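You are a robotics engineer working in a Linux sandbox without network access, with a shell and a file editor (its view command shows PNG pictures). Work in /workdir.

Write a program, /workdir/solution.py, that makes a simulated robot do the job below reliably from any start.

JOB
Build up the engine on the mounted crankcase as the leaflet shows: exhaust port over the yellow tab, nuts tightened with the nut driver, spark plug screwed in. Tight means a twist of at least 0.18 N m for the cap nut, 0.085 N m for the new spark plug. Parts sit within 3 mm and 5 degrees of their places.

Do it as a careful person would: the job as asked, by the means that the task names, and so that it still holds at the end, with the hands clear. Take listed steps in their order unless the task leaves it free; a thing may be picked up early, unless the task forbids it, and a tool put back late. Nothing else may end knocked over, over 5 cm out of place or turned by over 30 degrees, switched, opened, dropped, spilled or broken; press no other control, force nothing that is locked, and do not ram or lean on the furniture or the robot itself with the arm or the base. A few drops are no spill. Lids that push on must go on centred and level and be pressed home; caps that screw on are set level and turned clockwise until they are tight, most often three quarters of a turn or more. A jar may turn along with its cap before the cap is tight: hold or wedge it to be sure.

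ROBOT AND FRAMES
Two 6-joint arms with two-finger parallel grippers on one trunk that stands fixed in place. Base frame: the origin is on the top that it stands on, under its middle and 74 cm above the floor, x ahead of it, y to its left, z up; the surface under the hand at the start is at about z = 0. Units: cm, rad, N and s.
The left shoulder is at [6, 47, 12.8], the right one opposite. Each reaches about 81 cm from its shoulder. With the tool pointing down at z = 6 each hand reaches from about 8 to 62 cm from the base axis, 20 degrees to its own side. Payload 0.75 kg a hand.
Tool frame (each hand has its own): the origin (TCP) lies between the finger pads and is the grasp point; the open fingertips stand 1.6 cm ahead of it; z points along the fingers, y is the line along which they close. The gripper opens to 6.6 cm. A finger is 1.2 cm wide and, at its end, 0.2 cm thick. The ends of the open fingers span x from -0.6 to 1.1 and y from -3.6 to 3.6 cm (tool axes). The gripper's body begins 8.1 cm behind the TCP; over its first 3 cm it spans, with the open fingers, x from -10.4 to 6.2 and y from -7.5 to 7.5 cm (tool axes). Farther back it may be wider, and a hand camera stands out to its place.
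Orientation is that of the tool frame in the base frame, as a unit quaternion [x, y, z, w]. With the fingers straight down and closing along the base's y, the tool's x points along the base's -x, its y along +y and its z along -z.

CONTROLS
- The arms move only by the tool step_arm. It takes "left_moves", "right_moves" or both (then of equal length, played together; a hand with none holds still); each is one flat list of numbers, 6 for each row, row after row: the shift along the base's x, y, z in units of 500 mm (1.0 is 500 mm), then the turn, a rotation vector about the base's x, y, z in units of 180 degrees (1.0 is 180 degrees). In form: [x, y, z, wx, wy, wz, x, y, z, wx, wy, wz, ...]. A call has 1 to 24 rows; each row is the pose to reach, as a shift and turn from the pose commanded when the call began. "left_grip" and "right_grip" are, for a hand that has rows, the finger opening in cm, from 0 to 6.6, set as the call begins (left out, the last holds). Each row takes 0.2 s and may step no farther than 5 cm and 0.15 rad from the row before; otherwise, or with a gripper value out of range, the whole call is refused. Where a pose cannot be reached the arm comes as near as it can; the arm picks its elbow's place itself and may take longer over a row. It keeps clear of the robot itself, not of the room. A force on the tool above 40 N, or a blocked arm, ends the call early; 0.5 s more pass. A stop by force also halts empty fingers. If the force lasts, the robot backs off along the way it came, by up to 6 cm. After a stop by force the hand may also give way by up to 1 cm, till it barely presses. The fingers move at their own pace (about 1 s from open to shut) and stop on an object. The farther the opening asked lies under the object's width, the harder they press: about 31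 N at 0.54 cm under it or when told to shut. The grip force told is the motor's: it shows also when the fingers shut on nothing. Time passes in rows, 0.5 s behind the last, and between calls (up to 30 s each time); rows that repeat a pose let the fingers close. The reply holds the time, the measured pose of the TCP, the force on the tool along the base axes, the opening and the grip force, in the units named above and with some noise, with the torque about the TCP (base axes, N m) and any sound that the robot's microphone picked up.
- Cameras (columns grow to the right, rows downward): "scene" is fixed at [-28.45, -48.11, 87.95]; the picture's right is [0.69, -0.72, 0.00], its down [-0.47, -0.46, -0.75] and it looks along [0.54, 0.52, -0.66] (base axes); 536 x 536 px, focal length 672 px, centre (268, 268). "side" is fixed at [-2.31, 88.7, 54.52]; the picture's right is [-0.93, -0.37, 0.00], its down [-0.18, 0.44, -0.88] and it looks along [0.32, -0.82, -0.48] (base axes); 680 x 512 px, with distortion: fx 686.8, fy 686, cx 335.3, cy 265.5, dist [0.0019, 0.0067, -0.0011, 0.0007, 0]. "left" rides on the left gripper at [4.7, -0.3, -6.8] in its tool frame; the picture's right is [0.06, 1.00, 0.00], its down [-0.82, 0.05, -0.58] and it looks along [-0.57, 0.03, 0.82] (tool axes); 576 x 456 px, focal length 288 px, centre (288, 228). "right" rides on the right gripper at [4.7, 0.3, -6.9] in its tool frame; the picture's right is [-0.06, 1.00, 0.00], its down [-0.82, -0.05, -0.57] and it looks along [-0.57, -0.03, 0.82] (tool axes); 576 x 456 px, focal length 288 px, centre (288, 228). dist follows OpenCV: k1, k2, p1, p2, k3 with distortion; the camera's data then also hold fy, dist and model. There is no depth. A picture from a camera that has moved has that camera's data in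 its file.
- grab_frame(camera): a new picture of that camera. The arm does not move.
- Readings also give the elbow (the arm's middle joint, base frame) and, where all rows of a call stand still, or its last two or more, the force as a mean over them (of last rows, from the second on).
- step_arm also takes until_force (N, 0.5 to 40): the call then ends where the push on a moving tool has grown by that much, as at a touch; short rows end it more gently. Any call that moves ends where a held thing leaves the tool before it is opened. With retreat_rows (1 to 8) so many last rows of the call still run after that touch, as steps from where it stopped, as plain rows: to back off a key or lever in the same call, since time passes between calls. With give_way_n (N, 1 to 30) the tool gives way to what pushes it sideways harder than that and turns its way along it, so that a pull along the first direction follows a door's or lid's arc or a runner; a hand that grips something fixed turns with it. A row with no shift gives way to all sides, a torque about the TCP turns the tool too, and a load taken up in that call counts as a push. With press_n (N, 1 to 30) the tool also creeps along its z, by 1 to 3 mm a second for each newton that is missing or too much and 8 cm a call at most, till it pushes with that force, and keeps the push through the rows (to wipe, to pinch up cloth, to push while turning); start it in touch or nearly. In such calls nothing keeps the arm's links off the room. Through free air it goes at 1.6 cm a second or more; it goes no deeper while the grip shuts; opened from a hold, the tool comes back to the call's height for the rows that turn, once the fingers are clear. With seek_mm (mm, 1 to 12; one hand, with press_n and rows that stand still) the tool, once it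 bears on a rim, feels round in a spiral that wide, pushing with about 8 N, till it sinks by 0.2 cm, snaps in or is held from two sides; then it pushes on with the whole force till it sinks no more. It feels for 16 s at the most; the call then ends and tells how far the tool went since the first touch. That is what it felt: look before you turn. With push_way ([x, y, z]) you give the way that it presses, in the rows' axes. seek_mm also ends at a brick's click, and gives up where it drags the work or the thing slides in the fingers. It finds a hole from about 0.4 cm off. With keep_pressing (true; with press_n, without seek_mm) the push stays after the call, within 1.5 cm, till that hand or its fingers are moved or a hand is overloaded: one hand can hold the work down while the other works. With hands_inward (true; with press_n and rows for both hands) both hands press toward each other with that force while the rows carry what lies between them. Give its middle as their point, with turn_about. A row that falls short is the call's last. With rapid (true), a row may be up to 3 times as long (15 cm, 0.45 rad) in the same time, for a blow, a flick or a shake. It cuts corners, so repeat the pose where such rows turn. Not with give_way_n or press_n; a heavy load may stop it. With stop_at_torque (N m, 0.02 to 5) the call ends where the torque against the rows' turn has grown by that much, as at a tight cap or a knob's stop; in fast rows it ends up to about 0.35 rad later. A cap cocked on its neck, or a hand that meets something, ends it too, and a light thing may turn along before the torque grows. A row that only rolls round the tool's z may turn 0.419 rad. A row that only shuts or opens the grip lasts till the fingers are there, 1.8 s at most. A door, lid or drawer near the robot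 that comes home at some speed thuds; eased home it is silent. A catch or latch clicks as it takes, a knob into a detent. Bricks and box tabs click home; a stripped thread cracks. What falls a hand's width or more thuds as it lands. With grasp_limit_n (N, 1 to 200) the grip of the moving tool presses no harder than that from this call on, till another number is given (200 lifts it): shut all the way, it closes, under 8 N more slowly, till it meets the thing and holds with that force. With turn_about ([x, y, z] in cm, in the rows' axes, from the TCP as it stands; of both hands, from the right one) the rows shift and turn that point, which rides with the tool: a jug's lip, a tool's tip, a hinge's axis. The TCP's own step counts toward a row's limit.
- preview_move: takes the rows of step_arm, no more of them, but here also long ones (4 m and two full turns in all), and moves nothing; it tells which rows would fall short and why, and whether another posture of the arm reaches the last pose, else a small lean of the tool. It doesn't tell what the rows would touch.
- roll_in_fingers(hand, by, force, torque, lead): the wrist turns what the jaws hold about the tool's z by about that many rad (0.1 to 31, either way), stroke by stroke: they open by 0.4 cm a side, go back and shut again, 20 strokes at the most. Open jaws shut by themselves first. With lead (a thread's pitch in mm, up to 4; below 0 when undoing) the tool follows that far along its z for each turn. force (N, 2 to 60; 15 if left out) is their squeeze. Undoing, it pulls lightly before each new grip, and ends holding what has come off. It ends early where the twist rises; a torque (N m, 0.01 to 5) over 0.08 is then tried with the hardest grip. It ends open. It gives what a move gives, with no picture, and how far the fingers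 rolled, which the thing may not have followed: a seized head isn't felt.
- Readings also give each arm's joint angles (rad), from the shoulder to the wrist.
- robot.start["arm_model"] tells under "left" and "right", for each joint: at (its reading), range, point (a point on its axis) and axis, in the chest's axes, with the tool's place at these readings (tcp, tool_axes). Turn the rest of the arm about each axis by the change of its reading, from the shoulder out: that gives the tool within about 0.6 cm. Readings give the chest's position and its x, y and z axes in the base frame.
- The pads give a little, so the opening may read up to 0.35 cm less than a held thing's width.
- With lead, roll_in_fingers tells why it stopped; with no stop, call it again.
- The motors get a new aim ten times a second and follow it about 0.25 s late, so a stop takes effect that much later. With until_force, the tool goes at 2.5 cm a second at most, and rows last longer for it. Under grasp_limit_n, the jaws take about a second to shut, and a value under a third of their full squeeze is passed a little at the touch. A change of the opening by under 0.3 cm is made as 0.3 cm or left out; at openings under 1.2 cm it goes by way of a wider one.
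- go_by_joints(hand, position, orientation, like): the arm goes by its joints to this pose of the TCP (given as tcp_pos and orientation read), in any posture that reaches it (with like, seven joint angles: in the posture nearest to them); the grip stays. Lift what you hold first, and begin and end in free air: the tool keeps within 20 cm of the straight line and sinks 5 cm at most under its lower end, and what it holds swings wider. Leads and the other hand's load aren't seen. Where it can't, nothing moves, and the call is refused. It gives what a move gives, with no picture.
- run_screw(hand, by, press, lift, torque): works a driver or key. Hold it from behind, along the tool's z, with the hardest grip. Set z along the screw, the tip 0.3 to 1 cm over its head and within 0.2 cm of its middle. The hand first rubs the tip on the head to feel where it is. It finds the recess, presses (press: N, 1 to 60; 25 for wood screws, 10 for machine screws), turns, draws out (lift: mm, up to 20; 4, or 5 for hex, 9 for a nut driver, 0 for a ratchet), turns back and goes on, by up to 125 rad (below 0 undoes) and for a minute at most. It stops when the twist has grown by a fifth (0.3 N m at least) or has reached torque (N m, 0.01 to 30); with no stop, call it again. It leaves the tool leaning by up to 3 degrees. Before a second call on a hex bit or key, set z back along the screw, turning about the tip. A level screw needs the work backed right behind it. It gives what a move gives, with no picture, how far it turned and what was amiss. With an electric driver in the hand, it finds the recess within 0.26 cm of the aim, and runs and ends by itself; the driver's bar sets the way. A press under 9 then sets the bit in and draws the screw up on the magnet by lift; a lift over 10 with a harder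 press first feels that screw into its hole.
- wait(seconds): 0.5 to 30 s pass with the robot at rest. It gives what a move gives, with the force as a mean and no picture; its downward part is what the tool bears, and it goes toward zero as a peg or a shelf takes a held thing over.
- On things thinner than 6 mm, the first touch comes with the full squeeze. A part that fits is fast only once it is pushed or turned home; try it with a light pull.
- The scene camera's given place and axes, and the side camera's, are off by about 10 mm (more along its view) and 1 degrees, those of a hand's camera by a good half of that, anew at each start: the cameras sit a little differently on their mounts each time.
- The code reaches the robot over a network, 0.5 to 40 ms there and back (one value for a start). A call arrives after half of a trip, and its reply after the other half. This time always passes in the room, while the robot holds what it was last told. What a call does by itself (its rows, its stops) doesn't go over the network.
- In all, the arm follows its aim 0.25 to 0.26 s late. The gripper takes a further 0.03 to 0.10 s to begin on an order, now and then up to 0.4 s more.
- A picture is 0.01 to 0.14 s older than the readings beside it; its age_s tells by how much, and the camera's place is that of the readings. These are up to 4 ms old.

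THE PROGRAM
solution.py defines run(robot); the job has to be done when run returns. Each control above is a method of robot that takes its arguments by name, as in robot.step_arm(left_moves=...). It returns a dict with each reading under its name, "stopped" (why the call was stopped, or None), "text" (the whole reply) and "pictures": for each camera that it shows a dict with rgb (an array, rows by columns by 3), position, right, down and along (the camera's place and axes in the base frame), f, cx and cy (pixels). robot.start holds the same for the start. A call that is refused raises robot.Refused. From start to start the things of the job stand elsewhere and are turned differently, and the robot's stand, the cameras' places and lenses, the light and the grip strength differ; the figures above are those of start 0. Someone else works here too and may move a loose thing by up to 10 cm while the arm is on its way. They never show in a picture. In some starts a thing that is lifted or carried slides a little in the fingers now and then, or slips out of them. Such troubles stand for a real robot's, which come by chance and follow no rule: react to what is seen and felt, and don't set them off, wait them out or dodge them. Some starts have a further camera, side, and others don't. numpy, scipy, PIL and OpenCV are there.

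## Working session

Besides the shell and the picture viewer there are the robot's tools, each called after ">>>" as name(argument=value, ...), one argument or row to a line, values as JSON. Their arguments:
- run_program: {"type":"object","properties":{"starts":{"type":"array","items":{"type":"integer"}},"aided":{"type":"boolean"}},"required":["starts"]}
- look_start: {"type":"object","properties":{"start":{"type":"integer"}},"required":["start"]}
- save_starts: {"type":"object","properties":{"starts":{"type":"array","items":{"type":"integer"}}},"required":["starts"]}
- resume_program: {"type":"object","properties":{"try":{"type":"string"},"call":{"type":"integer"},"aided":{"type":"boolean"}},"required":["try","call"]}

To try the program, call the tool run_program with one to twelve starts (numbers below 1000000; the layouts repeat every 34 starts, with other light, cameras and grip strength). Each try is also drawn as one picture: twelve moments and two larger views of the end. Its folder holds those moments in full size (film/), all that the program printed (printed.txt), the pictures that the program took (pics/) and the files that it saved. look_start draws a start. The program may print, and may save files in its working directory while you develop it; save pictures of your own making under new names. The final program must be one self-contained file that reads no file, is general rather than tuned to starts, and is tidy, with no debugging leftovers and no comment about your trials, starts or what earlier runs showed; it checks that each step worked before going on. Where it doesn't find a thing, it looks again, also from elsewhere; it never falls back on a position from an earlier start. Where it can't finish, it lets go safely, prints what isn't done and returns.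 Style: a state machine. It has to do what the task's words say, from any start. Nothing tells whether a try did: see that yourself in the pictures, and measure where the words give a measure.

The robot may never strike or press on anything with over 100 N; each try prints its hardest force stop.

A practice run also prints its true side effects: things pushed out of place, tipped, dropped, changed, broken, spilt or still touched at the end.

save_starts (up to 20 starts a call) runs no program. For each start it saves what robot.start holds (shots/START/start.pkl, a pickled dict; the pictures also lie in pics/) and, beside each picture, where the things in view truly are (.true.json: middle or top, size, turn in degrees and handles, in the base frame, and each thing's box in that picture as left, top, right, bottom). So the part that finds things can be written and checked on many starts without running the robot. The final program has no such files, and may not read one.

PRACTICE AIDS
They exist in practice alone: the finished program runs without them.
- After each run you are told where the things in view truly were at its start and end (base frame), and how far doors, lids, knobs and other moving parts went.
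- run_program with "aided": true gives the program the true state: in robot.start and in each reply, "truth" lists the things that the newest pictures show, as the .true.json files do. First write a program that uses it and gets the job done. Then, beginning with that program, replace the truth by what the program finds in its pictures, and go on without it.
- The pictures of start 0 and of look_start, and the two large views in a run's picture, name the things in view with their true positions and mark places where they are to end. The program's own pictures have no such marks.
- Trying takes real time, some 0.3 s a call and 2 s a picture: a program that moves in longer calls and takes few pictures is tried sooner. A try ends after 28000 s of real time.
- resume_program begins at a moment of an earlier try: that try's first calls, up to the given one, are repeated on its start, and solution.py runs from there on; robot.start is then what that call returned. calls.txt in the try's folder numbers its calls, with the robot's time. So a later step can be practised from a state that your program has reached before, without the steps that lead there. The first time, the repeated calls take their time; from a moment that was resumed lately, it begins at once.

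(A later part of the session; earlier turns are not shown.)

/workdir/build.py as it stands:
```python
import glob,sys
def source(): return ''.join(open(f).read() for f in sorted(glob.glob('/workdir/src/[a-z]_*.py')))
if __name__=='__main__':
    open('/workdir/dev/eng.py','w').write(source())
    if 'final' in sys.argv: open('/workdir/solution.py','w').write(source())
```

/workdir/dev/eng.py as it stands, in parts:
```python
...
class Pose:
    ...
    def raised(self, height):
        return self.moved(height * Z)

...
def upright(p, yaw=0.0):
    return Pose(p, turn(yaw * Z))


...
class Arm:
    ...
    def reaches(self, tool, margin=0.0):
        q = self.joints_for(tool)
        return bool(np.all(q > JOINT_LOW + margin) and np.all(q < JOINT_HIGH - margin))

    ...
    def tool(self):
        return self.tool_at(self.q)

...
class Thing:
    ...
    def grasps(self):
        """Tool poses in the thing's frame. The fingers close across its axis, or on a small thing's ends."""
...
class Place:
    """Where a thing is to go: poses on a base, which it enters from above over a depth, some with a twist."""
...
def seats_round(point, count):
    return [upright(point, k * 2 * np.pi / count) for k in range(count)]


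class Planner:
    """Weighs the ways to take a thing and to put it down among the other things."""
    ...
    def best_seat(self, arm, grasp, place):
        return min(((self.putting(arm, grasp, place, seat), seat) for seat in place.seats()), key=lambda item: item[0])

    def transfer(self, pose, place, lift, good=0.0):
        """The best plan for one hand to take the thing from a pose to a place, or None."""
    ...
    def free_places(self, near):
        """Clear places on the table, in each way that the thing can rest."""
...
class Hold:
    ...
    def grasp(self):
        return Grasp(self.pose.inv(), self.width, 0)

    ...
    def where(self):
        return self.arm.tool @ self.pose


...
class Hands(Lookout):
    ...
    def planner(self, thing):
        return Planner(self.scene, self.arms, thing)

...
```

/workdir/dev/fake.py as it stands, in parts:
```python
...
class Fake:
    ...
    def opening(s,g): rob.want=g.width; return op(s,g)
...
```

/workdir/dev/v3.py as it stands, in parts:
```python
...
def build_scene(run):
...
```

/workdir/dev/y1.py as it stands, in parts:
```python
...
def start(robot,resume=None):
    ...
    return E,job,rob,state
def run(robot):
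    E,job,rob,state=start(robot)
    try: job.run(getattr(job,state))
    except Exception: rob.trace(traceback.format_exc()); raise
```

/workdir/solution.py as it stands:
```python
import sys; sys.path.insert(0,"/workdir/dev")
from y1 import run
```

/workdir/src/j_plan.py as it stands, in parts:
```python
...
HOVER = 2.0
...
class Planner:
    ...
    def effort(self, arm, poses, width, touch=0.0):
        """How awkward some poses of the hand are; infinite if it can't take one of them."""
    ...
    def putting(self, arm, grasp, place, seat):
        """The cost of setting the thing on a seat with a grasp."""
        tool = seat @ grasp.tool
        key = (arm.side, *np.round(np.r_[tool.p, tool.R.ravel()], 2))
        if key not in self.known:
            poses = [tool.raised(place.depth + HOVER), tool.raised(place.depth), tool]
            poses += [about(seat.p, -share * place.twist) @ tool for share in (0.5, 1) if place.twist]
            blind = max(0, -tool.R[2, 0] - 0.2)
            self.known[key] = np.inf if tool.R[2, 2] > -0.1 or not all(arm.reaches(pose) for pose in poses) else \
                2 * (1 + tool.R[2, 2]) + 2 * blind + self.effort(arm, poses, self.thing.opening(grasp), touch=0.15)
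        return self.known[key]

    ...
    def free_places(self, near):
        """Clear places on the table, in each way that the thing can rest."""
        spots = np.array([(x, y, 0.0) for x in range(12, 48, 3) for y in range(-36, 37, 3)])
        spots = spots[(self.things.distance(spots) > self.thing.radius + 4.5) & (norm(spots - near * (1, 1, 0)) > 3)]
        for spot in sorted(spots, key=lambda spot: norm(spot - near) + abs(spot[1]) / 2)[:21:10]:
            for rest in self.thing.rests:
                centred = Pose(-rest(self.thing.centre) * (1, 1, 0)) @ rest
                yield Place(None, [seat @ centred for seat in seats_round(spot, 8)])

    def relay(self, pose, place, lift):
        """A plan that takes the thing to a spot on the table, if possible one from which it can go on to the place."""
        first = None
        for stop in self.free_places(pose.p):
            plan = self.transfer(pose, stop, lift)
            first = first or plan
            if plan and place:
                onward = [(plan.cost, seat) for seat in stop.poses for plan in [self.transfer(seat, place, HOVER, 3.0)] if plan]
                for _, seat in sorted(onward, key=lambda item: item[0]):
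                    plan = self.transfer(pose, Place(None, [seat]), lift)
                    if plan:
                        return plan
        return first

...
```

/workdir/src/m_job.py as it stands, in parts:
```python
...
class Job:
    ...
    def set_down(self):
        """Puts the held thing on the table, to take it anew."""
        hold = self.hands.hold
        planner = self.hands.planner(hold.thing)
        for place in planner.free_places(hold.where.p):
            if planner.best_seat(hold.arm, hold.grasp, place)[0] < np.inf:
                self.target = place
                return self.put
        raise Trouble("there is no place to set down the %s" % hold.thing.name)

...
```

```bash
cd /workdir/dev; cat > v5.py <<'EOF'
from v3 import *
sc,arms=build_scene('016_start32'); c=sc.crankcase
for th,z in((sc.gaskets[0],DECK),(sc.barrel,BARREL_SEAT),(sc.gaskets[1],HEAD_SEAT-.15),(sc.head,HEAD_SEAT)): th.pose=c.pose.raised(z)
for nut,s in zip(sc.nuts[:3],STUDS): nut.pose=c.pose@upright(np.r_[s,STUD_TOP-.25])
nut=sc.nuts[3]; P=Planner(sc,arms,nut)
place=Place(c,seats_round(np.r_[STUDS[3],STUD_TOP-.25],24),.3,45*DEG)
for stop in P.free_places(nut.pose.p):
    t0=time.time(); plan=P.transfer(nut.pose,stop,2)
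    print(stop.poses[0].p,stop.poses[0].tilt/DEG,plan and plan.cost,[p and round(p.cost,1) for p in (P.transfer(s,place,2,3.) for s in stop.poses)],[p and round(p.cost,1) for p in (P.transfer(nut.pose,Place(None,[s]),2) for s in stop.poses)],time.time()-t0)
for arm in arms:
    ok={}
    for g in nut.grasps():
        cst,seat=P.best_seat(arm,g,place)
        if cst<np.inf: ok.setdefault((round(np.sign(g.tool.R[2,0])*np.arccos(-g.tool.R[2,2])/DEG),g.width),[]).append(round(cst,1))
    print(arm.side,{k:min(v) for k,v in ok.items()})
EOF
python3 v5.py 2>&1 | head -70
```

```text
[15.  0.  0.] 0.0 None [np.float64(2.3), np.float64(2.3), np.float64(1.5), np.float64(0.9), np.float64(1.6), np.float64(1.9), np.float64(1.4), np.float64(2.1)] [None, None, None, None, None, None, None, None] 0.8079416751861572
[15.    0.72  0.65] 90.0 None [None, np.float64(5.0), None, None, np.float64(5.5), np.float64(3.6), np.float64(3.9), np.float64(3.4)] [None, None, None, None, None, None, None, None] 16.751986742019653
[15.    0.    1.45] 180.0 1.3586430391596362 [None, None, None, None, None, None, None, None] [np.float64(1.6), np.float64(1.4), np.float64(2.2), np.float64(1.4), np.float64(3.1), None, np.float64(3.5), np.float64(1.8)] 24.921878576278687
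[15. -6.  0.] 0.0 None [np.float64(1.5), np.float64(2.3), np.float64(1.5), np.float64(1.9), np.float64(1.6), np.float64(0.8), np.float64(1.3), np.float64(2.3)] [None, None, None, None, None, None, None, None] 0.6898155212402344
[15.   -5.28  0.65] 90.0 None [np.float64(4.1), None, None, np.float64(4.5), np.float64(6.7), np.float64(3.3), np.float64(3.9), np.float64(3.6)] [None, None, None, None, None, None, None, None] 15.864793062210083
[15.   -6.    1.45] 180.0 1.0836085170616372 [None, None, None, None, None, None, None, None] [np.float64(1.9), np.float64(1.5), np.float64(1.2), np.float64(1.1), np.float64(2.1), None, None, np.float64(2.8)] 23.48171329498291
[18. 15.  0.] 0.0 None [np.float64(1.5), np.float64(1.5), np.float64(2.2), np.float64(2.0), np.float64(1.5), np.float64(1.5), np.float64(1.5), np.float64(1.5)] [None, None, None, None, None, None, None, None] 0.9461476802825928
[18.   15.72  0.65] 90.0 None [np.float64(3.3), None, np.float64(4.1), np.float64(4.1), np.float64(4.3), np.float64(4.1), np.float64(4.1), np.float64(3.3)] [None, None, None, None, None, None, None, None] 15.772449016571045
[18.   15.    1.45] 180.0 1.024832173363134 [None, None, None, None, None, None, None, None] [np.float64(1.0), np.float64(1.0), np.float64(1.0), np.float64(1.0), np.float64(1.0), np.float64(1.2), np.float64(1.0), np.float64(1.0)] 15.35414743423462
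left {(-30, 1.3): np.float64(1.7), (-15, 1.3): np.float64(1.2), (30, 1.3): np.float64(1.0), (-45, 1.3): np.float64(2.7), (45, 1.3): np.float64(1.9), (-30, 1.5): np.float64(1.7), (-15, 1.5): np.float64(1.2), (30, 1.5): np.float64(1.0), (-45, 1.5): np.float64(2.7), (45, 1.5): np.float64(1.9)}
right {(-75, 1.3): np.float64(3.9), (-60, 1.3): np.float64(3.2), (-45, 1.3): np.float64(2.4), (-30, 1.3): np.float64(1.3), (-15, 1.3): np.float64(0.7), (0, 1.3): np.float64(0.7), (15, 1.3): np.float64(0.6), (30, 1.3): np.float64(0.7), (45, 1.3): np.float64(1.4), (60, 1.3): np.float64(1.9), (75, 1.3): np.float64(2.4), (-75, 1.5): np.float64(3.9), (-60, 1.5): np.float64(3.2), (-45, 1.5): np.float64(2.4), (-30, 1.5): np.float64(1.3), (-15, 1.5): np.float64(0.7), (0, 1.5): np.float64(0.7), (15, 1.5): np.float64(0.6), (30, 1.5): np.float64(0.7), (45, 1.5): np.float64(1.4), (60, 1.5): np.float64(1.9), (75, 1.5): np.float64(2.4)}
```

```bash
cd /workdir; cat > dev/ed.py <<'EOF'
def sub(path,a,b):
    path='/workdir/src/'+path
    s=open(path).read(); assert s.count(a)==1,(path,s.count(a),a); open(path,'w').write(s.replace(a,b))
EOF
cd dev; python3 - <<'EOF'
from ed import sub
sub('j_plan.py','''            self.known[key] = np.inf if tool.R[2, 2] > -0.1 or not all(arm.reaches(pose) for pose in poses) else \\
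                2 * (1 + tool.R[2, 2]) + 2 * blind + self.effort(arm, poses, self.thing.opening(grasp), touch=0.15)
''','''            self.known[key] = np.inf if not all(arm.reaches(pose) for pose in poses) else \\
                2 * (1 + tool.R[2, 2]) + 2 * blind + self.effort(arm, poses, self.thing.opening(grasp), touch=0.15)
''')
sub('j_plan.py','''        tool = seat @ grasp.tool
        key =''','''        tool = seat @ grasp.tool
        if tool.R[2, 2] > -0.1 or abs(tool.R[2, 1]) > 0.3:
            return np.inf
        key =''')
sub('j_plan.py','''        """Clear places on the table, in each way that the thing can rest."""''','''        """Clear places on the table, in each way that the thing can rest, with a seat for each heading."""''')
sub('j_plan.py','''                yield Place(None, [seat @ centred for seat in seats_round(spot, 8)])
''','''                yield [seat @ centred for seat in seats_round(spot, 8)]

    def stop_at(self, seats):
        """A place on the table with these seats, and with those that look the same."""
        return Place(None, [seat @ spin for seat in seats for spin in seats_round(0 * Z, self.thing.turns)])
''')
sub('j_plan.py','''        for stop in self.free_places(pose.p):
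            plan = self.transfer(pose, stop, lift)
            first = first or plan
            if plan and place:
                onward = [(plan.cost, seat) for seat in stop.poses for plan in [self.transfer(seat, place, HOVER, 3.0)] if plan]
                for _, seat in sorted(onward, key=lambda item: item[0]):
                    plan = self.transfer(pose, Place(None, [seat]), lift)
''','''        for seats in self.free_places(pose.p):
            plan = self.transfer(pose, self.stop_at(seats), lift, 3.0)
            first = first or plan
            if plan:
                onward = [(plan.cost, seat) for seat in seats for plan in [self.transfer(seat, place, HOVER, 3.0)] if plan]
                for _, seat in sorted(onward, key=lambda item: item[0]):
                    plan = self.transfer(pose, self.stop_at([seat]), lift)
''')
sub('m_job.py','''        for place in planner.free_places(hold.where.p):
''','''        for place in map(planner.stop_at, planner.free_places(hold.where.p)):
''')
EOF
cd ..; python3 build.py; cd dev; timeout 280 python3 fake.py 11 12 v 2>&1 | grep -v "miss\|confirm\|in hand\|anchor" | grep "plan\|sim\|jump\|reach" | cut -c1-170
```

```text
3 plan left 1.9993848417446225 5.9 0.0 tilts 14.890923708796347 14.870024885628196 True
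38 plan left 0.7557397074869563 6.0 0.0 tilts 30.09006785868283 29.869417776723612 True
82 plan left 0.5162212570340688 5.9 0.0 tilts 14.966511368957946 15.185898806581907 True
115 plan left 0.2827912491170045 6.0 0.0 tilts 15.027726207872727 14.870024885628196 True
149 plan right 1.106275297968892 1.3 0.0 tilts 14.998021093174929 14.855904399859991 True
190 plan right 0.8823199212647784 1.3 0.0 tilts 6.334056861476793e-05 0.22702705785137034 True
225 plan right 1.6634056462385396 1.5 0.3 tilts 15.004260255699021 14.906431333667555 True
269 plan left 4.230472302564419 1.5 1.1 tilts 44.992010692615814 45.0 False
316 plan right 3.204391134987385 1.5 0.7 tilts 30.000000000000004 59.905252313319664 True
354 plan right 0.07256378762065795 2.58 0.0 tilts 0.06803623930620002 0.0 True
466 plan right 0.3182435644348643 2.58 0.0 tilts 15.000000000000018 15.000000000000018 True
636 plan right 0.3642025487899941 2.58 0.0 tilts 14.999999999999995 14.999999999999995 True
742 plan right 0.3055763308911136 2.58 0.0 tilts 14.999999999999995 14.999999999999995 True
861 plan right 0.19886456327740315 2.58 0.0 tilts 14.999999999999995 14.85337722265783 True
899 plan right 2.2083301201566563 2.2 0.3 tilts 29.980159679524842 59.99999999999999 True
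016_start32 sim 1012 calls 442 cpu 49
```

```bash
cd /workdir; python3 - <<'EOF'
s=open('dev/y1.py').read()
s=s.replace('''def run(robot):
    E,job,rob,state=start(robot)
''','''def limits(E,job,rob,minutes,tries=4):
    E.TRIES=tries; gu=E.Job.give_up; fn=E.Job.find
    def give_up(s):
        nxt=gu(s)
        if len(s.steps)>1 and len(s.steps)<=10: s.steps=s.steps[-1:]; s.failures=0; s.tight=False; return s.find
        return nxt
    E.Job.give_up=give_up
    tr=E.trace
    def trace(*a):
        tr(*a)
        if a[0]=='==' and time.time()-rob.t0>60*minutes: raise TimeUp()
    E.trace=trace
class TimeUp(Exception): pass
def run(robot):
    E,job,rob,state=start(robot); limits(E,job,rob,60)
''').replace("    except Exception:","    except TimeUp: rob.trace('TIME UP')\n    except Exception:")
open('dev/y1.py','w').write(s)
EOF
cat solution.py; tail -25 dev/y1.py
```

```text
import sys; sys.path.insert(0,"/workdir/dev")
from y1 import run
        for a,b in zip(job.scene.things,fresh.things):
            pose=a.pose; a.__dict__.update(b.__dict__); a.pose=pose
        job.steps=E.leaflet_steps(job.scene)[-len(job.steps):]
    else:
        rob=Proxy(robot); job=E.Job(rob); state='survey'
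    E.trace=rob.trace; record_moves(E); hook(E,job,rob)
    return E,job,rob,state
def limits(E,job,rob,minutes,tries=4):
    E.TRIES=tries; gu=E.Job.give_up; fn=E.Job.find
    def give_up(s):
        nxt=gu(s)
        if len(s.steps)>1 and len(s.steps)<=10: s.steps=s.steps[-1:]; s.failures=0; s.tight=False; return s.find
        return nxt
    E.Job.give_up=give_up
    tr=E.trace
    def trace(*a):
        tr(*a)
        if a[0]=='==' and time.time()-rob.t0>60*minutes: raise TimeUp()
    E.trace=trace
class TimeUp(Exception): pass
def run(robot):
    E,job,rob,state=start(robot); limits(E,job,rob,60)
    try: job.run(getattr(job,state))
    except TimeUp: rob.trace('TIME UP')
    except Exception: rob.trace(traceback.format_exc()); raise
```

>>> run_program(
  starts=[0,1,2,5,8,10,11,13,22,23,26,31],
  aided=true,
)

```text
start 0: the program ran to its end; ended at 1005 s after 626 calls; force stops 6, the hardest at 50 N; side effects: new plug is still touched; nut driver is still touched; picture: runs/017_start0/film.png
truly, at the start (base frame, cm): green base gasket middle [41.8, 45.0, 1.6], turned -106.0 degrees; finned cylinder barrel middle [21.7, 29.5, 2.7], turned -172.0 degrees; copper head gasket middle [39.2, 35.7, 1.6], turned -106.0 degrees; cylinder head middle [37.0, 19.9, 1.3], turned -3.0 degrees; cap nut middle [19.9, 15.5, 0.7], turned -175.0 degrees; cap nut middle [43.9, 2.9, 0.7], turned 83.0 degrees; cap nut middle [46.0, -18.4, 0.7], turned -121.0 degrees; cap nut middle [35.0, -23.4, 2.3], turned 154.0 degrees; new spark plug middle [19.3, 3.8, 1.0], turned -14.0 degrees; teal nut driver middle [48.4, -32.5, 8.5], turned -63.0 degrees; gasket rest middle [40.5, 40.3, 0.8], turned -106.0 degrees; nut driver stand middle [48.4, -32.5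, 2.0], turned -63.0 degrees; peg board middle [33.9, -19.7, 1.0], turned -86.0 degrees
truly, at the end (base frame, cm): green base gasket middle [32.1, 7.0, 9.9], turned -90.0 degrees; finned cylinder barrel middle [31.4, 7.0, 12.6], turned -90.0 degrees; copper head gasket middle [32.0, 7.0, 15.4], turned 0.0 degrees; cylinder head middle [32.1, 7.0, 16.8], turned -180.0 degrees; cap nut middle [34.1, 4.9, 18.1], turned 135.0 degrees; cap nut middle [29.8, 4.8, 17.4], turned -101.0 degrees; cap nut middle [34.2, 9.1, 18.0], turned 38.0 degrees; cap nut middle [29.9, 9.1, 18.1], turned 44.0 degrees; new spark plug middle [28.2, 7.6, 21.4], turned -23.0 degrees; teal nut driver middle [34.2, 8.7, 24.1], turned -141.0 degrees; peg board middle [33.9, -19.7, 1.0], turned -86.0 degrees; engine leaflet middle [61.9, -3.1, 13.3], turned -97.0 degrees; gasket rest middle [40.5, 40.3, 0.8], turned -106.0 degrees; nut driver stand middle [48.4, -32.5, 2.0], turned -63.0 degrees
Done: fit the base gasket.
Done: fit the barrel.
Done: fit the head gasket.
Trouble: the head is not where it was.
Done: fit the head.
Done: start cap nut 1.
Done: start cap nut 2.
Done: start cap nut 3.
Done: start cap nut 4.
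Trouble: the nut driver can't be put in its place as it is held.
Trouble: the nut driver can't be put in its place as it is held.
Done: tighten cap nut 1.
Trouble: the nut driver is not where it was.
Trouble: the left arm was stopped on its way.
Trouble: the nut driver is nowhere to be seen.
Trouble: the nut driver is nowhere to be seen.
Trouble: the left arm was stopped on its way.
Trouble: the left arm was stopped on its way.
Trouble: the left arm was stopped on its way.
Trouble: the left arm was stopped on its way.
Trouble: the left arm was stopped on its way.
Trouble: the left arm was stopped on its way.
Not done: screw in the spark plug.

start 1: the program ran to its end; ended at 1471 s after 669 calls; force stops 0; side effects: none; picture: runs/017_start1/film.png
truly, at the start (base frame, cm): green base gasket middle [49.6, 36.3, 1.6], turned -76.0 degrees; finned cylinder barrel middle [18.2, 3.0, 2.7], turned 144.0 degrees; copper head gasket middle [52.0, 27.0, 1.6], turned -76.0 degrees; cylinder head middle [35.0, 47.0, 1.3], turned 32.0 degrees; cap nut middle [35.8, -25.4, 0.7], turned -119.0 degrees; cap nut middle [30.7, -38.2, 0.7], turned 52.0 degrees; cap nut middle [27.1, 9.8, 0.7], turned -55.0 degrees; cap nut middle [45.9, -12.8, 0.7], turned -136.0 degrees; new spark plug middle [36.9, -9.6, 1.0], turned 118.0 degrees; peg board middle [28.5, -28.5, 1.0], turned -64.0 degrees; gasket rest middle [50.8, 31.6, 0.8], turned -76.0 degrees; engine leaflet middle [61.4, -2.1, 13.3], turned -98.0 degrees; teal nut driver middle [27.0, -45.5, 8.5], turned -107.0 degrees
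truly, at the end (base frame, cm): green base gasket middle [32.1, 2.1, 9.9], turned -180.0 degrees; finned cylinder barrel middle [31.5, 2.0, 12.6], turned -90.0 degrees; copper head gasket middle [32.0, 2.1, 15.4], turned 91.0 degrees; cylinder head middle [32.0, 2.1, 16.8], turned -180.0 degrees; cap nut middle [29.8, 4.2, 17.4], turned 32.0 degrees; cap nut middle [34.2, -0.1, 17.4], turned -81.0 degrees; cap nut middle [29.8, -0.1, 17.4], turned -53.0 degrees; new spark plug middle [36.9, -9.6, 1.0], turned 118.0 degrees; teal nut driver middle [34.2, -0.1, 23.6], turned 95.0 degrees; engine leaflet middle [61.4, -2.1, 13.3], turned -98.0 degrees; gasket rest middle [50.8, 31.6, 0.8], turned -76.0 degrees; peg board middle [28.5, -28.5, 1.0], turned -64.0 degrees
Done: fit the base gasket.
Done: fit the barrel.
Done: fit the head gasket.
Done: fit the head.
Done: start cap nut 1.
Trouble: the cap nut 2 can't be put in its place as it is held.
Trouble: the cap nut 2 can't be put in its place as it is held.
Done: start cap nut 2.
Done: start cap nut 3.
Done: start cap nut 4.
Done: tighten cap nut 1.
Done: tighten cap nut 2.
Done: tighten cap nut 3.

start 2: the program ran to its end; ended at 1007 s after 611 calls; force stops 2, the hardest at 45 N; side effects: none; picture: runs/017_start2/film.png
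truly, at the start (base frame, cm): green base gasket middle [31.3, 33.4, 1.6], turned -93.0 degrees; finned cylinder barrel middle [40.8, -2.0, 2.7], turned -91.0 degrees; copper head gasket middle [30.8, 23.8, 1.6], turned -93.0 degrees; cylinder head middle [37.0, 9.1, 1.3], turned -16.0 degrees; cap nut middle [18.5, -12.2, 0.7], turned -160.0 degrees; cap nut middle [22.2, -5.9, 1.5], turned 116.0 degrees; cap nut middle [36.4, -35.1, 0.7], turned -17.0 degrees; cap nut middle [39.8, -31.6, 0.7], turned -21.0 degrees; new spark plug middle [8.9, -17.5, 1.0], turned 151.0 degrees; peg board middle [30.5, -29.9, 1.0], turned -92.0 degrees; gasket rest middle [31.1, 28.6, 0.8], turned -93.0 degrees; teal nut driver middle [38.6, -46.5, 8.5], turned -67.0 degrees; engine leaflet middle [60.0, -3.4, 13.3], turned -91.0 degrees; nut driver stand middle [38.6, -46.5, 2.0], turned -67.0 degrees
truly, at the end (base frame, cm): green base gasket middle [27.1, -3.0, 9.9], turned 90.0 degrees; finned cylinder barrel middle [26.4, -3.1, 12.7], turned -90.0 degrees; copper head gasket middle [27.0, -3.0, 15.4], turned 90.0 degrees; cylinder head middle [27.0, -3.0, 16.8], turned 1.0 degrees; cap nut middle [18.5, -12.2, 0.7], turned -160.0 degrees; cap nut middle [22.2, -5.9, 1.5], turned 116.0 degrees; cap nut middle [36.4, -35.1, 0.7], turned -17.0 degrees; cap nut middle [24.8, -5.2, 18.1], turned -70.0 degrees; new spark plug middle [41.8, -0.4, 1.0], turned -1.0 degrees; teal nut driver middle [38.6, -46.5, 8.5], turned -67.0 degrees; nut driver stand middle [38.6, -46.5, 2.0], turned -67.0 degrees; peg board middle [30.5, -29.9, 1.0], turned -92.0 degrees; gasket rest middle [31.1, 28.6, 0.8], turned -93.0 degrees
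Done: fit the base gasket.
Done: fit the barrel.
Done: fit the head gasket.
Done: fit the head.
Trouble: the cap nut 1 did not come up.
Trouble: the cap nut 1 is nowhere to be seen.
Trouble: the cap nut 1 is nowhere to be seen.
Trouble: the cap nut 1 is nowhere to be seen.
Trouble: the hand was stopped at the place of the spark plug.
Trouble: the left arm was stopped on its way.
Trouble: the left arm was stopped on its way.
Trouble: the spark plug does not go into its place.
Not done: screw in the spark plug.

start 5: the program ran to its end; ended at 1364 s after 718 calls; force stops 1, the hardest at 51 N; side effects: none; picture: runs/017_start5/film.png
truly, at the start (base frame, cm): green base gasket middle [21.0, 25.1, 1.6], turned -57.0 degrees; finned cylinder barrel middle [-0.3, 10.6, 2.7], turned -76.0 degrees; copper head gasket middle [26.3, 17.1, 1.6], turned -57.0 degrees; cylinder head middle [12.1, 4.1, 1.3], turned -61.0 degrees; cap nut middle [33.0, 2.2, 0.7], turned 130.0 degrees; cap nut middle [29.0, -4.6, 0.7], turned -19.0 degrees; cap nut middle [12.8, -20.4, 0.7], turned -69.0 degrees; cap nut middle [33.5, 8.0, 0.7], turned 50.0 degrees; new spark plug middle [40.0, -20.5, 1.0], turned -154.0 degrees; engine leaflet middle [49.7, 11.7, 13.3], turned -98.0 degrees; gasket rest middle [23.6, 21.1, 0.8], turned -57.0 degrees; peg board middle [21.7, -18.1, 1.0], turned -123.0 degrees; teal nut driver middle [34.9, -41.8, 8.5], turned -116.0 degrees; nut driver stand middle [34.9, -41.8, 2.0], turned -116.0 degrees
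truly, at the end (base frame, cm): green base gasket middle [22.1, 1.9, 9.9], turned 180.0 degrees; finned cylinder barrel middle [22.5, 2.0, 12.6], turned 90.0 degrees; copper head gasket middle [22.0, 1.9, 15.4], turned 90.0 degrees; cylinder head middle [22.1, 2.0, 16.8], turned -90.0 degrees; cap nut middle [19.8, -0.1, 17.4], turned -10.0 degrees; cap nut middle [24.1, 4.2, 17.4], turned 167.0 degrees; cap nut middle [24.2, -0.1, 17.4], turned -45.0 degrees; cap nut middle [19.8, 4.2, 17.4], turned -59.0 degrees; new spark plug middle [22.1, 2.0, 20.2], turned 89.0 degrees; gasket rest middle [23.6, 21.1, 0.8], turned -57.0 degrees; peg board middle [21.7, -18.1, 1.0], turned -123.0 degrees; engine leaflet middle [49.7, 11.7, 13.3], turned -98.0 degrees
Done: fit the base gasket.
Done: fit the barrel.
Done: fit the head gasket.
Done: fit the head.
Done: start cap nut 1.
Done: start cap nut 2.
Done: start cap nut 3.
Done: start cap nut 4.
Done: tighten cap nut 1.
Done: tighten cap nut 2.
Done: tighten cap nut 3.
Done: tighten cap nut 4.
Done: put the driver back.

start 8: the program ran to its end; ended at 1354 s after 727 calls; force stops 1, the hardest at 44 N; side effects: none; picture: runs/017_start8/film.png
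truly, at the start (base frame, cm): green base gasket middle [23.3, 29.8, 1.6], turned -75.0 degrees; finned cylinder barrel middle [0.6, 15.2, 2.7], turned -65.0 degrees; copper head gasket middle [25.8, 20.6, 1.6], turned -75.0 degrees; cylinder head middle [13.9, 28.0, 1.3], turned -91.0 degrees; cap nut middle [34.2, -4.9, 0.7], turned 64.0 degrees; cap nut middle [25.8, 1.6, 0.7], turned 72.0 degrees; cap nut middle [26.8, -23.3, 0.7], turned -80.0 degrees; cap nut middle [15.8, -28.4, 0.7], turned 93.0 degrees; new spark plug middle [30.8, 8.7, 1.0], turned -33.0 degrees; gasket rest middle [24.6, 25.2, 0.8], turned -75.0 degrees; engine leaflet middle [49.6, 5.8, 13.3], turned -83.0 degrees; peg board middle [20.7, -21.9, 1.0], turned -81.0 degrees; teal nut driver middle [28.1, -37.9, 8.5], turned -99.0 degrees; nut driver stand middle [28.1, -37.9, 2.0], turned -99.0 degrees
truly, at the end (base frame, cm): green base gasket middle [17.1, 7.0, 9.9], turned 180.0 degrees; finned cylinder barrel middle [16.5, 7.0, 12.6], turned -90.0 degrees; copper head gasket middle [17.0, 6.9, 15.4], turned 90.0 degrees; cylinder head middle [17.0, 7.0, 16.8], turned -91.0 degrees; cap nut middle [19.2, 9.2, 17.4], turned 47.0 degrees; cap nut middle [19.2, 4.8, 17.4], turned 32.0 degrees; cap nut middle [14.8, 4.8, 17.4], turned 93.0 degrees; cap nut middle [14.8, 9.2, 17.4], turned 162.0 degrees; new spark plug middle [17.0, 7.0, 19.8], turned -5.0 degrees; teal nut driver middle [28.0, -37.9, 8.5], turned 81.0 degrees; nut driver stand middle [28.0, -37.9, 2.0], turned -99.0 degrees; gasket rest middle [24.6, 25.2, 0.8], turned -75.0 degrees; peg board middle [20.9, -21.4, 1.0], turned -81.0 degrees
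Done: fit the base gasket.
Done: fit the barrel.
Done: fit the head gasket.
Done: fit the head.
Trouble: the cap nut 1 can't be put in its place as it is held.
Trouble: the cap nut 1 can't be put in its place as it is held.
Done: start cap nut 1.
Done: start cap nut 2.
Trouble: the right hand met something on its way down.
Done: start cap nut 3.
Done: start cap nut 4.
Done: tighten cap nut 1.
Done: tighten cap nut 2.
Done: tighten cap nut 3.
Done: tighten cap nut 4.
Done: put the driver back.
Done: screw in the spark plug.

start 10: the program ran to its end; ended at 650 s after 387 calls; force stops 0; side effects: none; picture: runs/017_start10/film.png
truly, at the start (base frame, cm): green base gasket middle [41.0, 25.4, 1.6], turned -92.0 degrees; finned cylinder barrel middle [39.6, -16.8, 2.7], turned -148.0 degrees; copper head gasket middle [40.6, 15.8, 1.6], turned -92.0 degrees; cylinder head middle [24.6, 8.3, 1.3], turned -30.0 degrees; cap nut middle [22.1, -3.9, 0.7], turned 30.0 degrees; cap nut middle [44.4, -4.7, 0.7], turned 8.0 degrees; cap nut middle [40.9, -0.8, 0.7], turned -168.0 degrees; cap nut middle [37.7, -40.4, 2.3], turned 168.0 degrees; new spark plug middle [21.7, -16.9, 1.0], turned -122.0 degrees; gasket rest middle [40.8, 20.6, 0.8], turned -92.0 degrees; peg board middle [38.4, -35.3, 1.0], turned -89.0 degrees; engine leaflet middle [59.7, -6.8, 13.3], turned -83.0 degrees; teal nut driver middle [33.9, -50.1, 8.5], turned -87.0 degrees
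truly, at the end (base frame, cm): green base gasket middle [32.0, -8.0, 9.9], turned 0.0 degrees; finned cylinder barrel middle [31.4, -8.0, 12.6], turned -90.0 degrees; copper head gasket middle [32.1, -8.0, 15.4], turned -90.0 degrees; cylinder head middle [32.0, -8.0, 16.8], turned -1.0 degrees; cap nut middle [22.1, -3.9, 0.7], turned 30.0 degrees; cap nut middle [29.9, -10.1, 18.2], turned -7.0 degrees; cap nut middle [40.9, -0.8, 0.7], turned -168.0 degrees; cap nut middle [37.7, -40.4, 2.3], turned 168.0 degrees; new spark plug middle [32.0, -8.0, 19.8], turned 22.0 degrees; teal nut driver middle [33.9, -50.1, 8.5], turned -87.0 degrees; nut driver stand middle [33.9, -50.1, 2.0], turned -87.0 degrees; peg board middle [38.4, -35.3, 1.0], turned -89.0 degrees; gasket rest middle [40.9, 20.6, 0.8], turned -92.0 degrees
Done: fit the base gasket.
Done: fit the barrel.
Done: fit the head gasket.
Done: fit the head.
Trouble: the fingers did not close on the cap nut 1 as they should.
Trouble: the fingers did not close on the cap nut 1 as they should.
Trouble: the fingers did not close on the cap nut 1 as they should.
Trouble: the fingers did not close on the cap nut 1 as they should.
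Done: screw in the spark plug.
The engine is built.

start 11: the program ran to its end; ended at 1477 s after 795 calls; force stops 0; side effects: none; picture: runs/017_start11/film.png
truly, at the start (base frame, cm): green base gasket middle [32.0, 29.8, 1.6], turned -124.0 degrees; finned cylinder barrel middle [43.6, -9.1, 2.7], turned -102.0 degrees; copper head gasket middle [26.6, 21.8, 1.6], turned -124.0 degrees; cylinder head middle [34.7, 4.4, 1.3], turned -10.0 degrees; cap nut middle [32.1, -46.0, 0.7], turned -39.0 degrees; cap nut middle [26.8, -9.8, 1.5], turned -10.0 degrees; cap nut middle [26.0, -17.6, 0.7], turned -73.0 degrees; cap nut middle [22.5, -33.1, 2.3], turned 129.0 degrees; new spark plug middle [47.2, -31.1, 1.0], turned 82.0 degrees; peg board middle [27.9, -29.9, 1.0], turned -105.0 degrees; teal nut driver middle [47.9, -48.5, 8.5], turned -88.0 degrees; gasket rest middle [29.3, 25.8, 0.8], turned -124.0 degrees; nut driver stand middle [47.9, -48.5, 2.0], turned -88.0 degrees; engine leaflet middle [65.5, -7.2, 13.3], turned -93.0 degrees
truly, at the end (base frame, cm): green base gasket middle [32.0, -8.1, 9.9], turned 0.0 degrees; finned cylinder barrel middle [31.5, -7.9, 12.6], turned -91.0 degrees; copper head gasket middle [32.0, -8.0, 15.4], turned -91.0 degrees; cylinder head middle [32.1, -8.0, 16.8], turned 0.0 degrees; cap nut middle [29.9, -5.8, 17.4], turned -124.0 degrees; cap nut middle [34.2, -10.1, 17.4], turned 138.0 degrees; cap nut middle [34.2, -5.8, 17.4], turned -177.0 degrees; cap nut middle [29.9, -10.1, 17.4], turned 2.0 degrees; new spark plug middle [47.2, -31.1, 1.0], turned 82.0 degrees; engine leaflet middle [65.5, -7.2, 13.3], turned -93.0 degrees; peg board middle [27.9, -29.9, 1.0], turned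 -105.0 degrees; gasket rest middle [29.3, 25.8, 0.8], turned -124.0 degrees; nut driver stand middle [46.1, -47.1, 2.0], turned -88.0 degrees
Done: fit the base gasket.
Done: fit the barrel.
Done: fit the head gasket.
Done: fit the head.
Done: start cap nut 1.
Done: start cap nut 2.
Done: start cap nut 3.
Done: start cap nut 4.
Done: tighten cap nut 1.
Done: tighten cap nut 2.
Done: tighten cap nut 3.
Done: tighten cap nut 4.
Trouble: the nut driver is nowhere to be seen.
Trouble: the nut driver is nowhere to be seen.
Trouble: the nut driver is nowhere to be seen.

start 13: the program ran to its end; ended at 1553 s after 865 calls; force stops 1, the hardest at 40 N; side effects: new plug is still touched; picture: runs/017_start13/film.png
truly, at the start (base frame, cm): green base gasket middle [37.0, 12.7, 1.6], turned -94.0 degrees; finned cylinder barrel middle [20.4, -3.5, 2.7], turned -14.0 degrees; copper head gasket middle [36.3, 3.2, 1.6], turned -94.0 degrees; cylinder head middle [24.4, 16.8, 1.3], turned -115.0 degrees; cap nut middle [42.1, -28.6, 0.7], turned 82.0 degrees; cap nut middle [44.6, -38.5, 0.7], turned 81.0 degrees; cap nut middle [28.7, -37.6, 0.7], turned 124.0 degrees; cap nut middle [28.8, -33.6, 0.7], turned 81.0 degrees; new spark plug middle [17.9, -16.1, 1.0], turned -7.0 degrees; peg board middle [36.0, -35.0, 1.0], turned -90.0 degrees; teal nut driver middle [32.6, -55.6, 8.5], turned -52.0 degrees; nut driver stand middle [32.6, -55.6, 2.0], turned -52.0 degrees; engine leaflet middle [58.6, -13.5, 13.3], turned -100.0 degrees
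truly, at the end (base frame, cm): green base gasket middle [32.0, -7.9, 9.9], turned -89.0 degrees; finned cylinder barrel middle [31.4, -8.0, 12.6], turned -90.0 degrees; copper head gasket middle [32.1, -8.1, 15.4], turned -90.0 degrees; cylinder head middle [32.0, -8.1, 16.8], turned 90.0 degrees; cap nut middle [29.9, -10.1, 17.4], turned -36.0 degrees; cap nut middle [34.2, -5.8, 17.4], turned 25.0 degrees; cap nut middle [34.2, -10.1, 17.4], turned -60.0 degrees; cap nut middle [29.9, -5.8, 17.4], turned 154.0 degrees; new spark plug middle [22.3, -11.8, 2.8], turned 1.0 degrees; gasket rest middle [36.5, 8.0, 0.8], turned -95.0 degrees; peg board middle [36.0, -35.0, 1.0], turned -90.0 degrees; engine leaflet middle [58.6, -13.5, 13.3], turned -100.0 degrees
Done: fit the base gasket.
Done: fit the barrel.
Trouble: the left arm has no clear way.
Done: fit the head gasket.
Done: fit the head.
Done: start cap nut 1.
Done: start cap nut 2.
Trouble: the hand was stopped at the place of the cap nut 3.
Done: start cap nut 3.
Done: start cap nut 4.
Done: tighten cap nut 1.
Done: tighten cap nut 2.
Done: tighten cap nut 3.
Done: tighten cap nut 4.
Trouble: the nut driver is nowhere to be seen.
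Trouble: the nut driver is nowhere to be seen.
Trouble: the nut driver is nowhere to be seen.
Trouble: the nut driver is nowhere to be seen.

start 22: the program ran to its end; ended at 1353 s after 784 calls; force stops 0; side effects: none; picture: runs/017_start22/film.png
truly, at the start (base frame, cm): green base gasket middle [34.6, 23.0, 1.6], turned -82.0 degrees; finned cylinder barrel middle [11.6, 0.2, 2.7], turned 84.0 degrees; copper head gasket middle [36.0, 13.5, 1.6], turned -82.0 degrees; cylinder head middle [12.8, 11.3, 1.3], turned 47.0 degrees; cap nut middle [12.8, -13.6, 0.7], turned 76.0 degrees; cap nut middle [32.9, -35.7, 0.7], turned -23.0 degrees; cap nut middle [15.4, -7.4, 0.7], turned 7.0 degrees; cap nut middle [39.6, -4.5, 0.7], turned 136.0 degrees; new spark plug middle [14.9, -18.8, 1.0], turned 115.0 degrees; gasket rest middle [35.3, 18.2, 0.8], turned -82.0 degrees; peg board middle [26.0, -30.0, 1.0], turned -90.0 degrees; engine leaflet middle [53.7, 5.7, 13.3], turned -87.0 degrees; teal nut driver middle [35.7, -48.3, 8.5], turned -119.0 degrees; nut driver stand middle [35.7, -48.3, 2.0], turned -119.0 degrees
truly, at the end (base frame, cm): green base gasket middle [22.1, -2.9, 9.9], turned 180.0 degrees; finned cylinder barrel middle [21.5, -2.9, 12.6], turned -90.0 degrees; copper head gasket middle [22.1, -3.0, 15.4], turned 90.0 degrees; cylinder head middle [22.0, -3.0, 16.8], turned 89.0 degrees; cap nut middle [19.9, -0.8, 18.1], turned 148.0 degrees; cap nut middle [19.9, -5.1, 17.4], turned 17.0 degrees; cap nut middle [24.2, -5.1, 18.1], turned 119.0 degrees; cap nut middle [24.2, -0.8, 17.4], turned 51.0 degrees; new spark plug middle [22.0, -3.0, 19.8], turned 120.0 degrees; nut driver stand middle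 [35.7, -48.3, 2.0], turned -119.0 degrees; peg board middle [26.0, -30.0, 1.0], turned -90.0 degrees; gasket rest middle [35.3, 18.2, 0.8], turned -82.0 degrees
Done: fit the base gasket.
Done: fit the barrel.
Done: fit the head gasket.
Done: fit the head.
Done: start cap nut 1.
Done: start cap nut 2.
Done: start cap nut 3.
Done: start cap nut 4.
Done: tighten cap nut 1.
Done: tighten cap nut 2.
Trouble: the nut driver is nowhere to be seen.
Trouble: the nut driver is nowhere to be seen.
Trouble: the nut driver is nowhere to be seen.
Trouble: the nut driver is nowhere to be seen.
Done: screw in the spark plug.
The engine is built.

start 23: the program ran to its end; ended at 743 s after 434 calls; force stops 0; side effects: none; picture: runs/017_start23/film.png
truly, at the start (base frame, cm): green base gasket middle [40.8, 23.0, 1.6], turned -107.0 degrees; finned cylinder barrel middle [24.3, 20.3, 2.7], turned 92.0 degrees; copper head gasket middle [38.0, 13.8, 1.6], turned -107.0 degrees; cylinder head middle [16.0, 33.3, 1.3], turned 33.0 degrees; cap nut middle [24.1, -4.0, 0.7], turned -92.0 degrees; cap nut middle [25.8, -24.9, 2.3], turned 18.0 degrees; cap nut middle [30.7, -9.1, 0.7], turned 68.0 degrees; cap nut middle [37.6, -6.0, 0.7], turned 66.0 degrees; new spark plug middle [44.3, -34.4, 1.0], turned 23.0 degrees; peg board middle [25.6, -23.3, 1.0], turned -126.0 degrees; teal nut driver middle [29.7, -40.7, 8.5], turned -112.0 degrees; gasket rest middle [39.4, 18.4, 0.8], turned -107.0 degrees; engine leaflet middle [61.5, -9.9, 13.3], turned -96.0 degrees; nut driver stand middle [29.7, -40.7, 2.0], turned -112.0 degrees
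truly, at the end (base frame, cm): green base gasket middle [32.0, 2.1, 9.9], turned -90.0 degrees; finned cylinder barrel middle [31.4, 2.0, 12.6], turned -90.0 degrees; copper head gasket middle [32.0, 2.0, 15.4], turned -90.0 degrees; cylinder head middle [31.9, 2.0, 16.8], turned 179.0 degrees; cap nut middle [24.1, -4.0, 0.7], turned -92.0 degrees; cap nut middle [34.1, 4.2, 18.1], turned -104.0 degrees; cap nut middle [30.7, -9.1, 0.7], turned 68.0 degrees; cap nut middle [29.9, -0.1, 18.1], turned -15.0 degrees; new spark plug middle [31.9, 2.0, 19.8], turned -135.0 degrees; teal nut driver middle [29.7, -40.7, 8.5], turned -112.0 degrees; nut driver stand middle [29.7, -40.7, 2.0], turned -112.0 degrees; peg board middle [25.6, -23.3, 1.0], turned -126.0 degrees
Done: fit the base gasket.
Done: fit the barrel.
Done: fit the head gasket.
Done: fit the head.
Trouble: the right arm has no clear way.
Done: start cap nut 1.
Trouble: the cap nut 2 did not come up.
Trouble: no hand can take the cap nut 2 as it lies.
Trouble: no hand can take the cap nut 2 as it lies.
Done: screw in the spark plug.
The engine is built.

start 26: the program ran to its end; ended at 180 s after 94 calls; force stops 0; side effects: base gasket is still touched; picture: runs/017_start26/film.png
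truly, at the start (base frame, cm): green base gasket middle [36.2, 21.5, 1.6], turned -53.0 degrees; finned cylinder barrel middle [53.0, 22.9, 2.7], turned -12.0 degrees; copper head gasket middle [42.0, 13.8, 1.6], turned -53.0 degrees; cylinder head middle [14.7, 10.9, 1.3], turned -146.0 degrees; cap nut middle [24.0, -7.6, 0.7], turned -26.0 degrees; cap nut middle [46.7, -30.6, 2.3], turned -159.0 degrees; cap nut middle [28.1, -31.1, 0.7], turned -90.0 degrees; cap nut middle [49.5, -6.5, 0.7], turned -173.0 degrees; new spark plug middle [30.3, -16.4, 1.2], turned 174.0 degrees; peg board middle [41.7, -24.9, 1.0], turned -78.0 degrees; gasket rest middle [39.1, 17.6, 0.8], turned -53.0 degrees; engine leaflet middle [66.1, -12.9, 13.3], turned -94.0 degrees; teal nut driver middle [51.9, -50.9, 8.5], turned -121.0 degrees
truly, at the end (base frame, cm): green base gasket middle [36.2, 21.7, 3.3], turned -53.0 degrees; finned cylinder barrel middle [53.0, 22.9, 2.7], turned -12.0 degrees; copper head gasket middle [42.0, 13.8, 1.6], turned -53.0 degrees; cylinder head middle [14.7, 10.9, 1.3], turned -146.0 degrees; cap nut middle [24.0, -7.6, 0.7], turned -26.0 degrees; cap nut middle [46.7, -30.6, 2.3], turned -159.0 degrees; cap nut middle [28.1, -31.1, 0.7], turned -90.0 degrees; cap nut middle [49.5, -6.5, 0.7], turned -173.0 degrees; new spark plug middle [30.3, -16.4, 1.2], turned 174.0 degrees; gasket rest middle [39.1, 17.6, 0.8], turned -53.0 degrees; teal nut driver middle [51.9, -50.9, 8.5], turned -121.0 degrees; nut driver stand middle [51.9, -50.9, 2.0], turned -121.0 degrees; peg board middle [41.7, -24.9, 1.0], turned -78.0 degrees; engine leaflet middle [66.1, -12.9, 13.3], turned -94.0 degrees
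Trouble: the base gasket can't be put in its place as it is held.
Trouble: the base gasket can't be put in its place as it is held.
Trouble: there is no place to set down the base gasket.
Trouble: the base gasket can't be put in its place as it is held.
Trouble: there is no place to set down the base gasket.
Trouble: there is no place to set down the base gasket.
Not done: fit the base gasket; fit the barrel; fit the head gasket; fit the head; start cap nut 1; start cap nut 2; start cap nut 3; start cap nut 4; tighten cap nut 1; tighten cap nut 2; tighten cap nut 3; tighten cap nut 4; put the driver back; screw in the spark plug.

start 31: the program ran to its end; ended at 788 s after 476 calls; force stops 2, the hardest at 64 N; side effects: none; picture: runs/017_start31/film.png
truly, at the start (base frame, cm): green base gasket middle [32.4, 40.5, 1.6], turned -86.0 degrees; finned cylinder barrel middle [-0.5, 18.4, 2.7], turned -140.0 degrees; copper head gasket middle [33.2, 30.9, 1.6], turned -86.0 degrees; cylinder head middle [24.0, 19.2, 1.3], turned 161.0 degrees; cap nut middle [13.2, -18.2, 0.7], turned -158.0 degrees; cap nut middle [29.1, -28.3, 2.3], turned 174.0 degrees; cap nut middle [9.7, 9.7, 0.7], turned 10.0 degrees; cap nut middle [26.7, -3.4, 0.7], turned 113.0 degrees; new spark plug middle [19.0, -7.2, 1.0], turned -82.0 degrees; teal nut driver middle [25.1, -40.1, 8.5], turned -125.0 degrees; gasket rest middle [32.8, 35.7, 0.8], turned -86.0 degrees; nut driver stand middle [25.1, -40.1, 2.0], turned -125.0 degrees; peg board middle [26.1, -20.7, 1.0], turned -97.0 degrees
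truly, at the end (base frame, cm): green base gasket middle [17.0, 7.0, 9.9], turned 180.0 degrees; finned cylinder barrel middle [16.4, 7.0, 12.6], turned -91.0 degrees; copper head gasket middle [17.1, 7.0, 15.4], turned 180.0 degrees; cylinder head middle [17.0, 7.0, 16.8], turned 89.0 degrees; cap nut middle [14.8, 9.1, 18.1], turned 103.0 degrees; cap nut middle [19.1, 9.1, 18.2], turned 44.0 degrees; cap nut middle [9.7, 9.7, 0.7], turned 10.0 degrees; cap nut middle [14.9, 4.8, 18.1], turned -150.0 degrees; new spark plug middle [17.0, 7.0, 19.8], turned -117.0 degrees; teal nut driver middle [25.1, -40.1, 8.5], turned -125.0 degrees; nut driver stand middle [25.1, -40.1, 2.0], turned -125.0 degrees; gasket rest middle [32.8, 35.7, 0.8], turned -86.0 degrees; peg board middle [26.1, -20.7, 1.0], turned -97.0 degrees
Done: fit the base gasket.
Done: fit the barrel.
Done: fit the head gasket.
Done: fit the head.
Done: start cap nut 1.
Done: start cap nut 2.
Trouble: the cap nut 3 did not come up.
Trouble: the cap nut 3 is not where it was.
Trouble: the left arm was stopped on its way.
Trouble: the left arm was stopped on its way.
Done: screw in the spark plug.
The engine is built.
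```

```bash
cd /workdir; for s in 0 1 2 5 8 10 11 13 22 23 26 31; do echo "--- $s"; grep "TROUBLE\|TIME UP\|SNAP" runs/017_start$s/log.txt | sed 's/SNAP/S/' | awk '{ if($3=="S") printf "S%s@%s(%s) ", $4,$6,$8; else print "\n" $0}' | cut -c1-220 | grep -v '^$'; echo; done
```

```text
--- 0
S0@77(492) S1@107(601) S2@135(688) S3@160(765) 
[167 288s] TROUBLE the head is not where it was
S4@203(899) S5@229(988) S6@264(1096) S7@296(1187) S8@326(1280) 
[338 538s] TROUBLE the nut driver can't be put in its place as it is held
[341 540s] TROUBLE the nut driver can't be put in its place as it is held
S9@459(1835) 
[491 806s] TROUBLE the nut driver is not where it was
[503 825s] TROUBLE the left arm was stopped on its way
[545 893s] TROUBLE the nut driver is nowhere to be seen
[588 962s] TROUBLE the nut driver is nowhere to be seen
[608 990s] TROUBLE the left arm was stopped on its way
[612 993s] TROUBLE the left arm was stopped on its way
[616 996s] TROUBLE the left arm was stopped on its way
[620 999s] TROUBLE the left arm was stopped on its way
[623 1002s] TROUBLE the left arm was stopped on its way
[626 1005s] TROUBLE the left arm was stopped on its way

--- 1
S0@75(473) S1@107(605) S2@153(735) S3@178(822) S4@208(927) S5@234(1016) 
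[249 417s] TROUBLE the cap nut 2 can't be put in its place as it is held
[252 419s] TROUBLE the cap nut 2 can't be put in its place as it is held
S6@291(1191) S7@334(1329) S8@366(1438) S9@459(2133) S10@537(2853) S11@593(3249) 
[669 1471s] TIME UP

--- 2
S0@78(429) S1@112(548) S2@147(653) S3@172(730) S4@199(813) 
[239 384s] TROUBLE the cap nut 1 did not come up
[325 529s] TROUBLE the cap nut 1 is nowhere to be seen
[391 641s] TROUBLE the cap nut 1 is nowhere to be seen
[452 744s] TROUBLE the cap nut 1 is nowhere to be seen
[484 797s] TROUBLE the hand was stopped at the place of the spark plug
[488 801s] TROUBLE the left arm was stopped on its way
[491 805s] TROUBLE the left arm was stopped on its way
[598 987s] TROUBLE the spark plug does not go into its place

--- 5
S0@78(479) S1@106(590) S2@140(682) S3@166(766) S4@233(1108) S5@269(1225) S6@298(1322) S7@331(1419) S8@359(1502) S9@418(1815) S10@486(2188) S11@548(2583) S12@613(3158) S13@685(3462) 
[718 1364s] TIME UP

--- 8
S0@78(445) S1@104(559) S2@135(647) S3@165(734) S4@192(821) 
[213 352s] TROUBLE the cap nut 1 can't be put in its place as it is held
[216 354s] TROUBLE the cap nut 1 can't be put in its place as it is held
S5@257(1032) S6@292(1140) 
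[305 486s] TROUBLE the right hand met something on its way down
S7@339(1280) S8@373(1406) S9@430(1779) S10@480(2116) S11@540(2527) S12@596(2927) S13@667(3194) S14@726(3598) 
[727 1354s] TIME UP

--- 10
S0@68(456) S1@98(571) S2@136(676) S3@166(764) S4@196(859) 
[265 423s] TROUBLE the fingers did not close on the cap nut 1 as they should
[280 447s] TROUBLE the fingers did not close on the cap nut 1 as they should
[295 470s] TROUBLE the fingers did not close on the cap nut 1 as they should
[310 493s] TROUBLE the fingers did not close on the cap nut 1 as they should
S14@385(1699) 

--- 11
S0@73(422) S1@107(533) S2@143(626) S3@185(845) S4@212(922) S5@245(1035) S6@280(1159) S7@308(1245) S8@342(1357) S9@398(1693) S10@457(2029) S11@516(2385) S12@578(2765) 
[709 1332s] TROUBLE the nut driver is nowhere to be seen
[752 1405s] TROUBLE the nut driver is nowhere to be seen
[795 1477s] TROUBLE the nut driver is nowhere to be seen
[795 1477s] TIME UP

--- 13
S0@73(415) S1@105(517) S2@138(610) 
[152 260s] TROUBLE the left arm has no clear way
S3@170(705) S4@199(793) S5@229(881) S6@259(981) 
[290 449s] TROUBLE the hand was stopped at the place of the cap nut 3
S7@308(1119) S8@339(1215) S9@400(1545) S10@456(1878) S11@511(2215) S12@592(2652) 
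[693 1275s] TROUBLE the nut driver is nowhere to be seen
[738 1347s] TROUBLE the nut driver is nowhere to be seen
[783 1420s] TROUBLE the nut driver is nowhere to be seen
[828 1494s] TROUBLE the nut driver is nowhere to be seen
[865 1553s] TIME UP

--- 22
S0@76(498) S1@108(613) S2@149(739) S3@175(819) S4@204(900) S5@235(1001) S6@262(1090) S7@290(1179) S8@322(1284) S9@380(1595) S10@438(1900) 
[595 1030s] TROUBLE the nut driver is nowhere to be seen
[636 1097s] TROUBLE the nut driver is nowhere to be seen
[677 1164s] TROUBLE the nut driver is nowhere to be seen
[718 1230s] TROUBLE the nut driver is nowhere to be seen
S14@783(3185) 

--- 23
S0@77(429) S1@110(535) S2@144(642) S3@169(719) S4@193(790) 
[218 367s] TROUBLE the right arm has no clear way
S5@253(992) 
[318 511s] TROUBLE the cap nut 2 did not come up
[364 587s] TROUBLE no hand can take the cap nut 2 as it lies
[376 630s] TROUBLE no hand can take the cap nut 2 as it lies
S14@433(1779) 

--- 26
S0@71(399) 
[81 172s] TROUBLE the base gasket can't be put in its place as it is held
[84 173s] TROUBLE the base gasket can't be put in its place as it is held
[87 175s] TROUBLE there is no place to set down the base gasket
[90 177s] TROUBLE the base gasket can't be put in its place as it is held
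[92 178s] TROUBLE there is no place to set down the base gasket
[94 180s] TROUBLE there is no place to set down the base gasket

--- 31
S0@74(393) S1@107(514) S2@134(594) S3@162(677) S4@194(768) S5@236(931) S6@264(1019) 
[300 466s] TROUBLE the cap nut 3 did not come up
[331 521s] TROUBLE the cap nut 3 is not where it was
[410 663s] TROUBLE the left arm was stopped on its way
[413 665s] TROUBLE the left arm was stopped on its way
S14@475(1948) 
```

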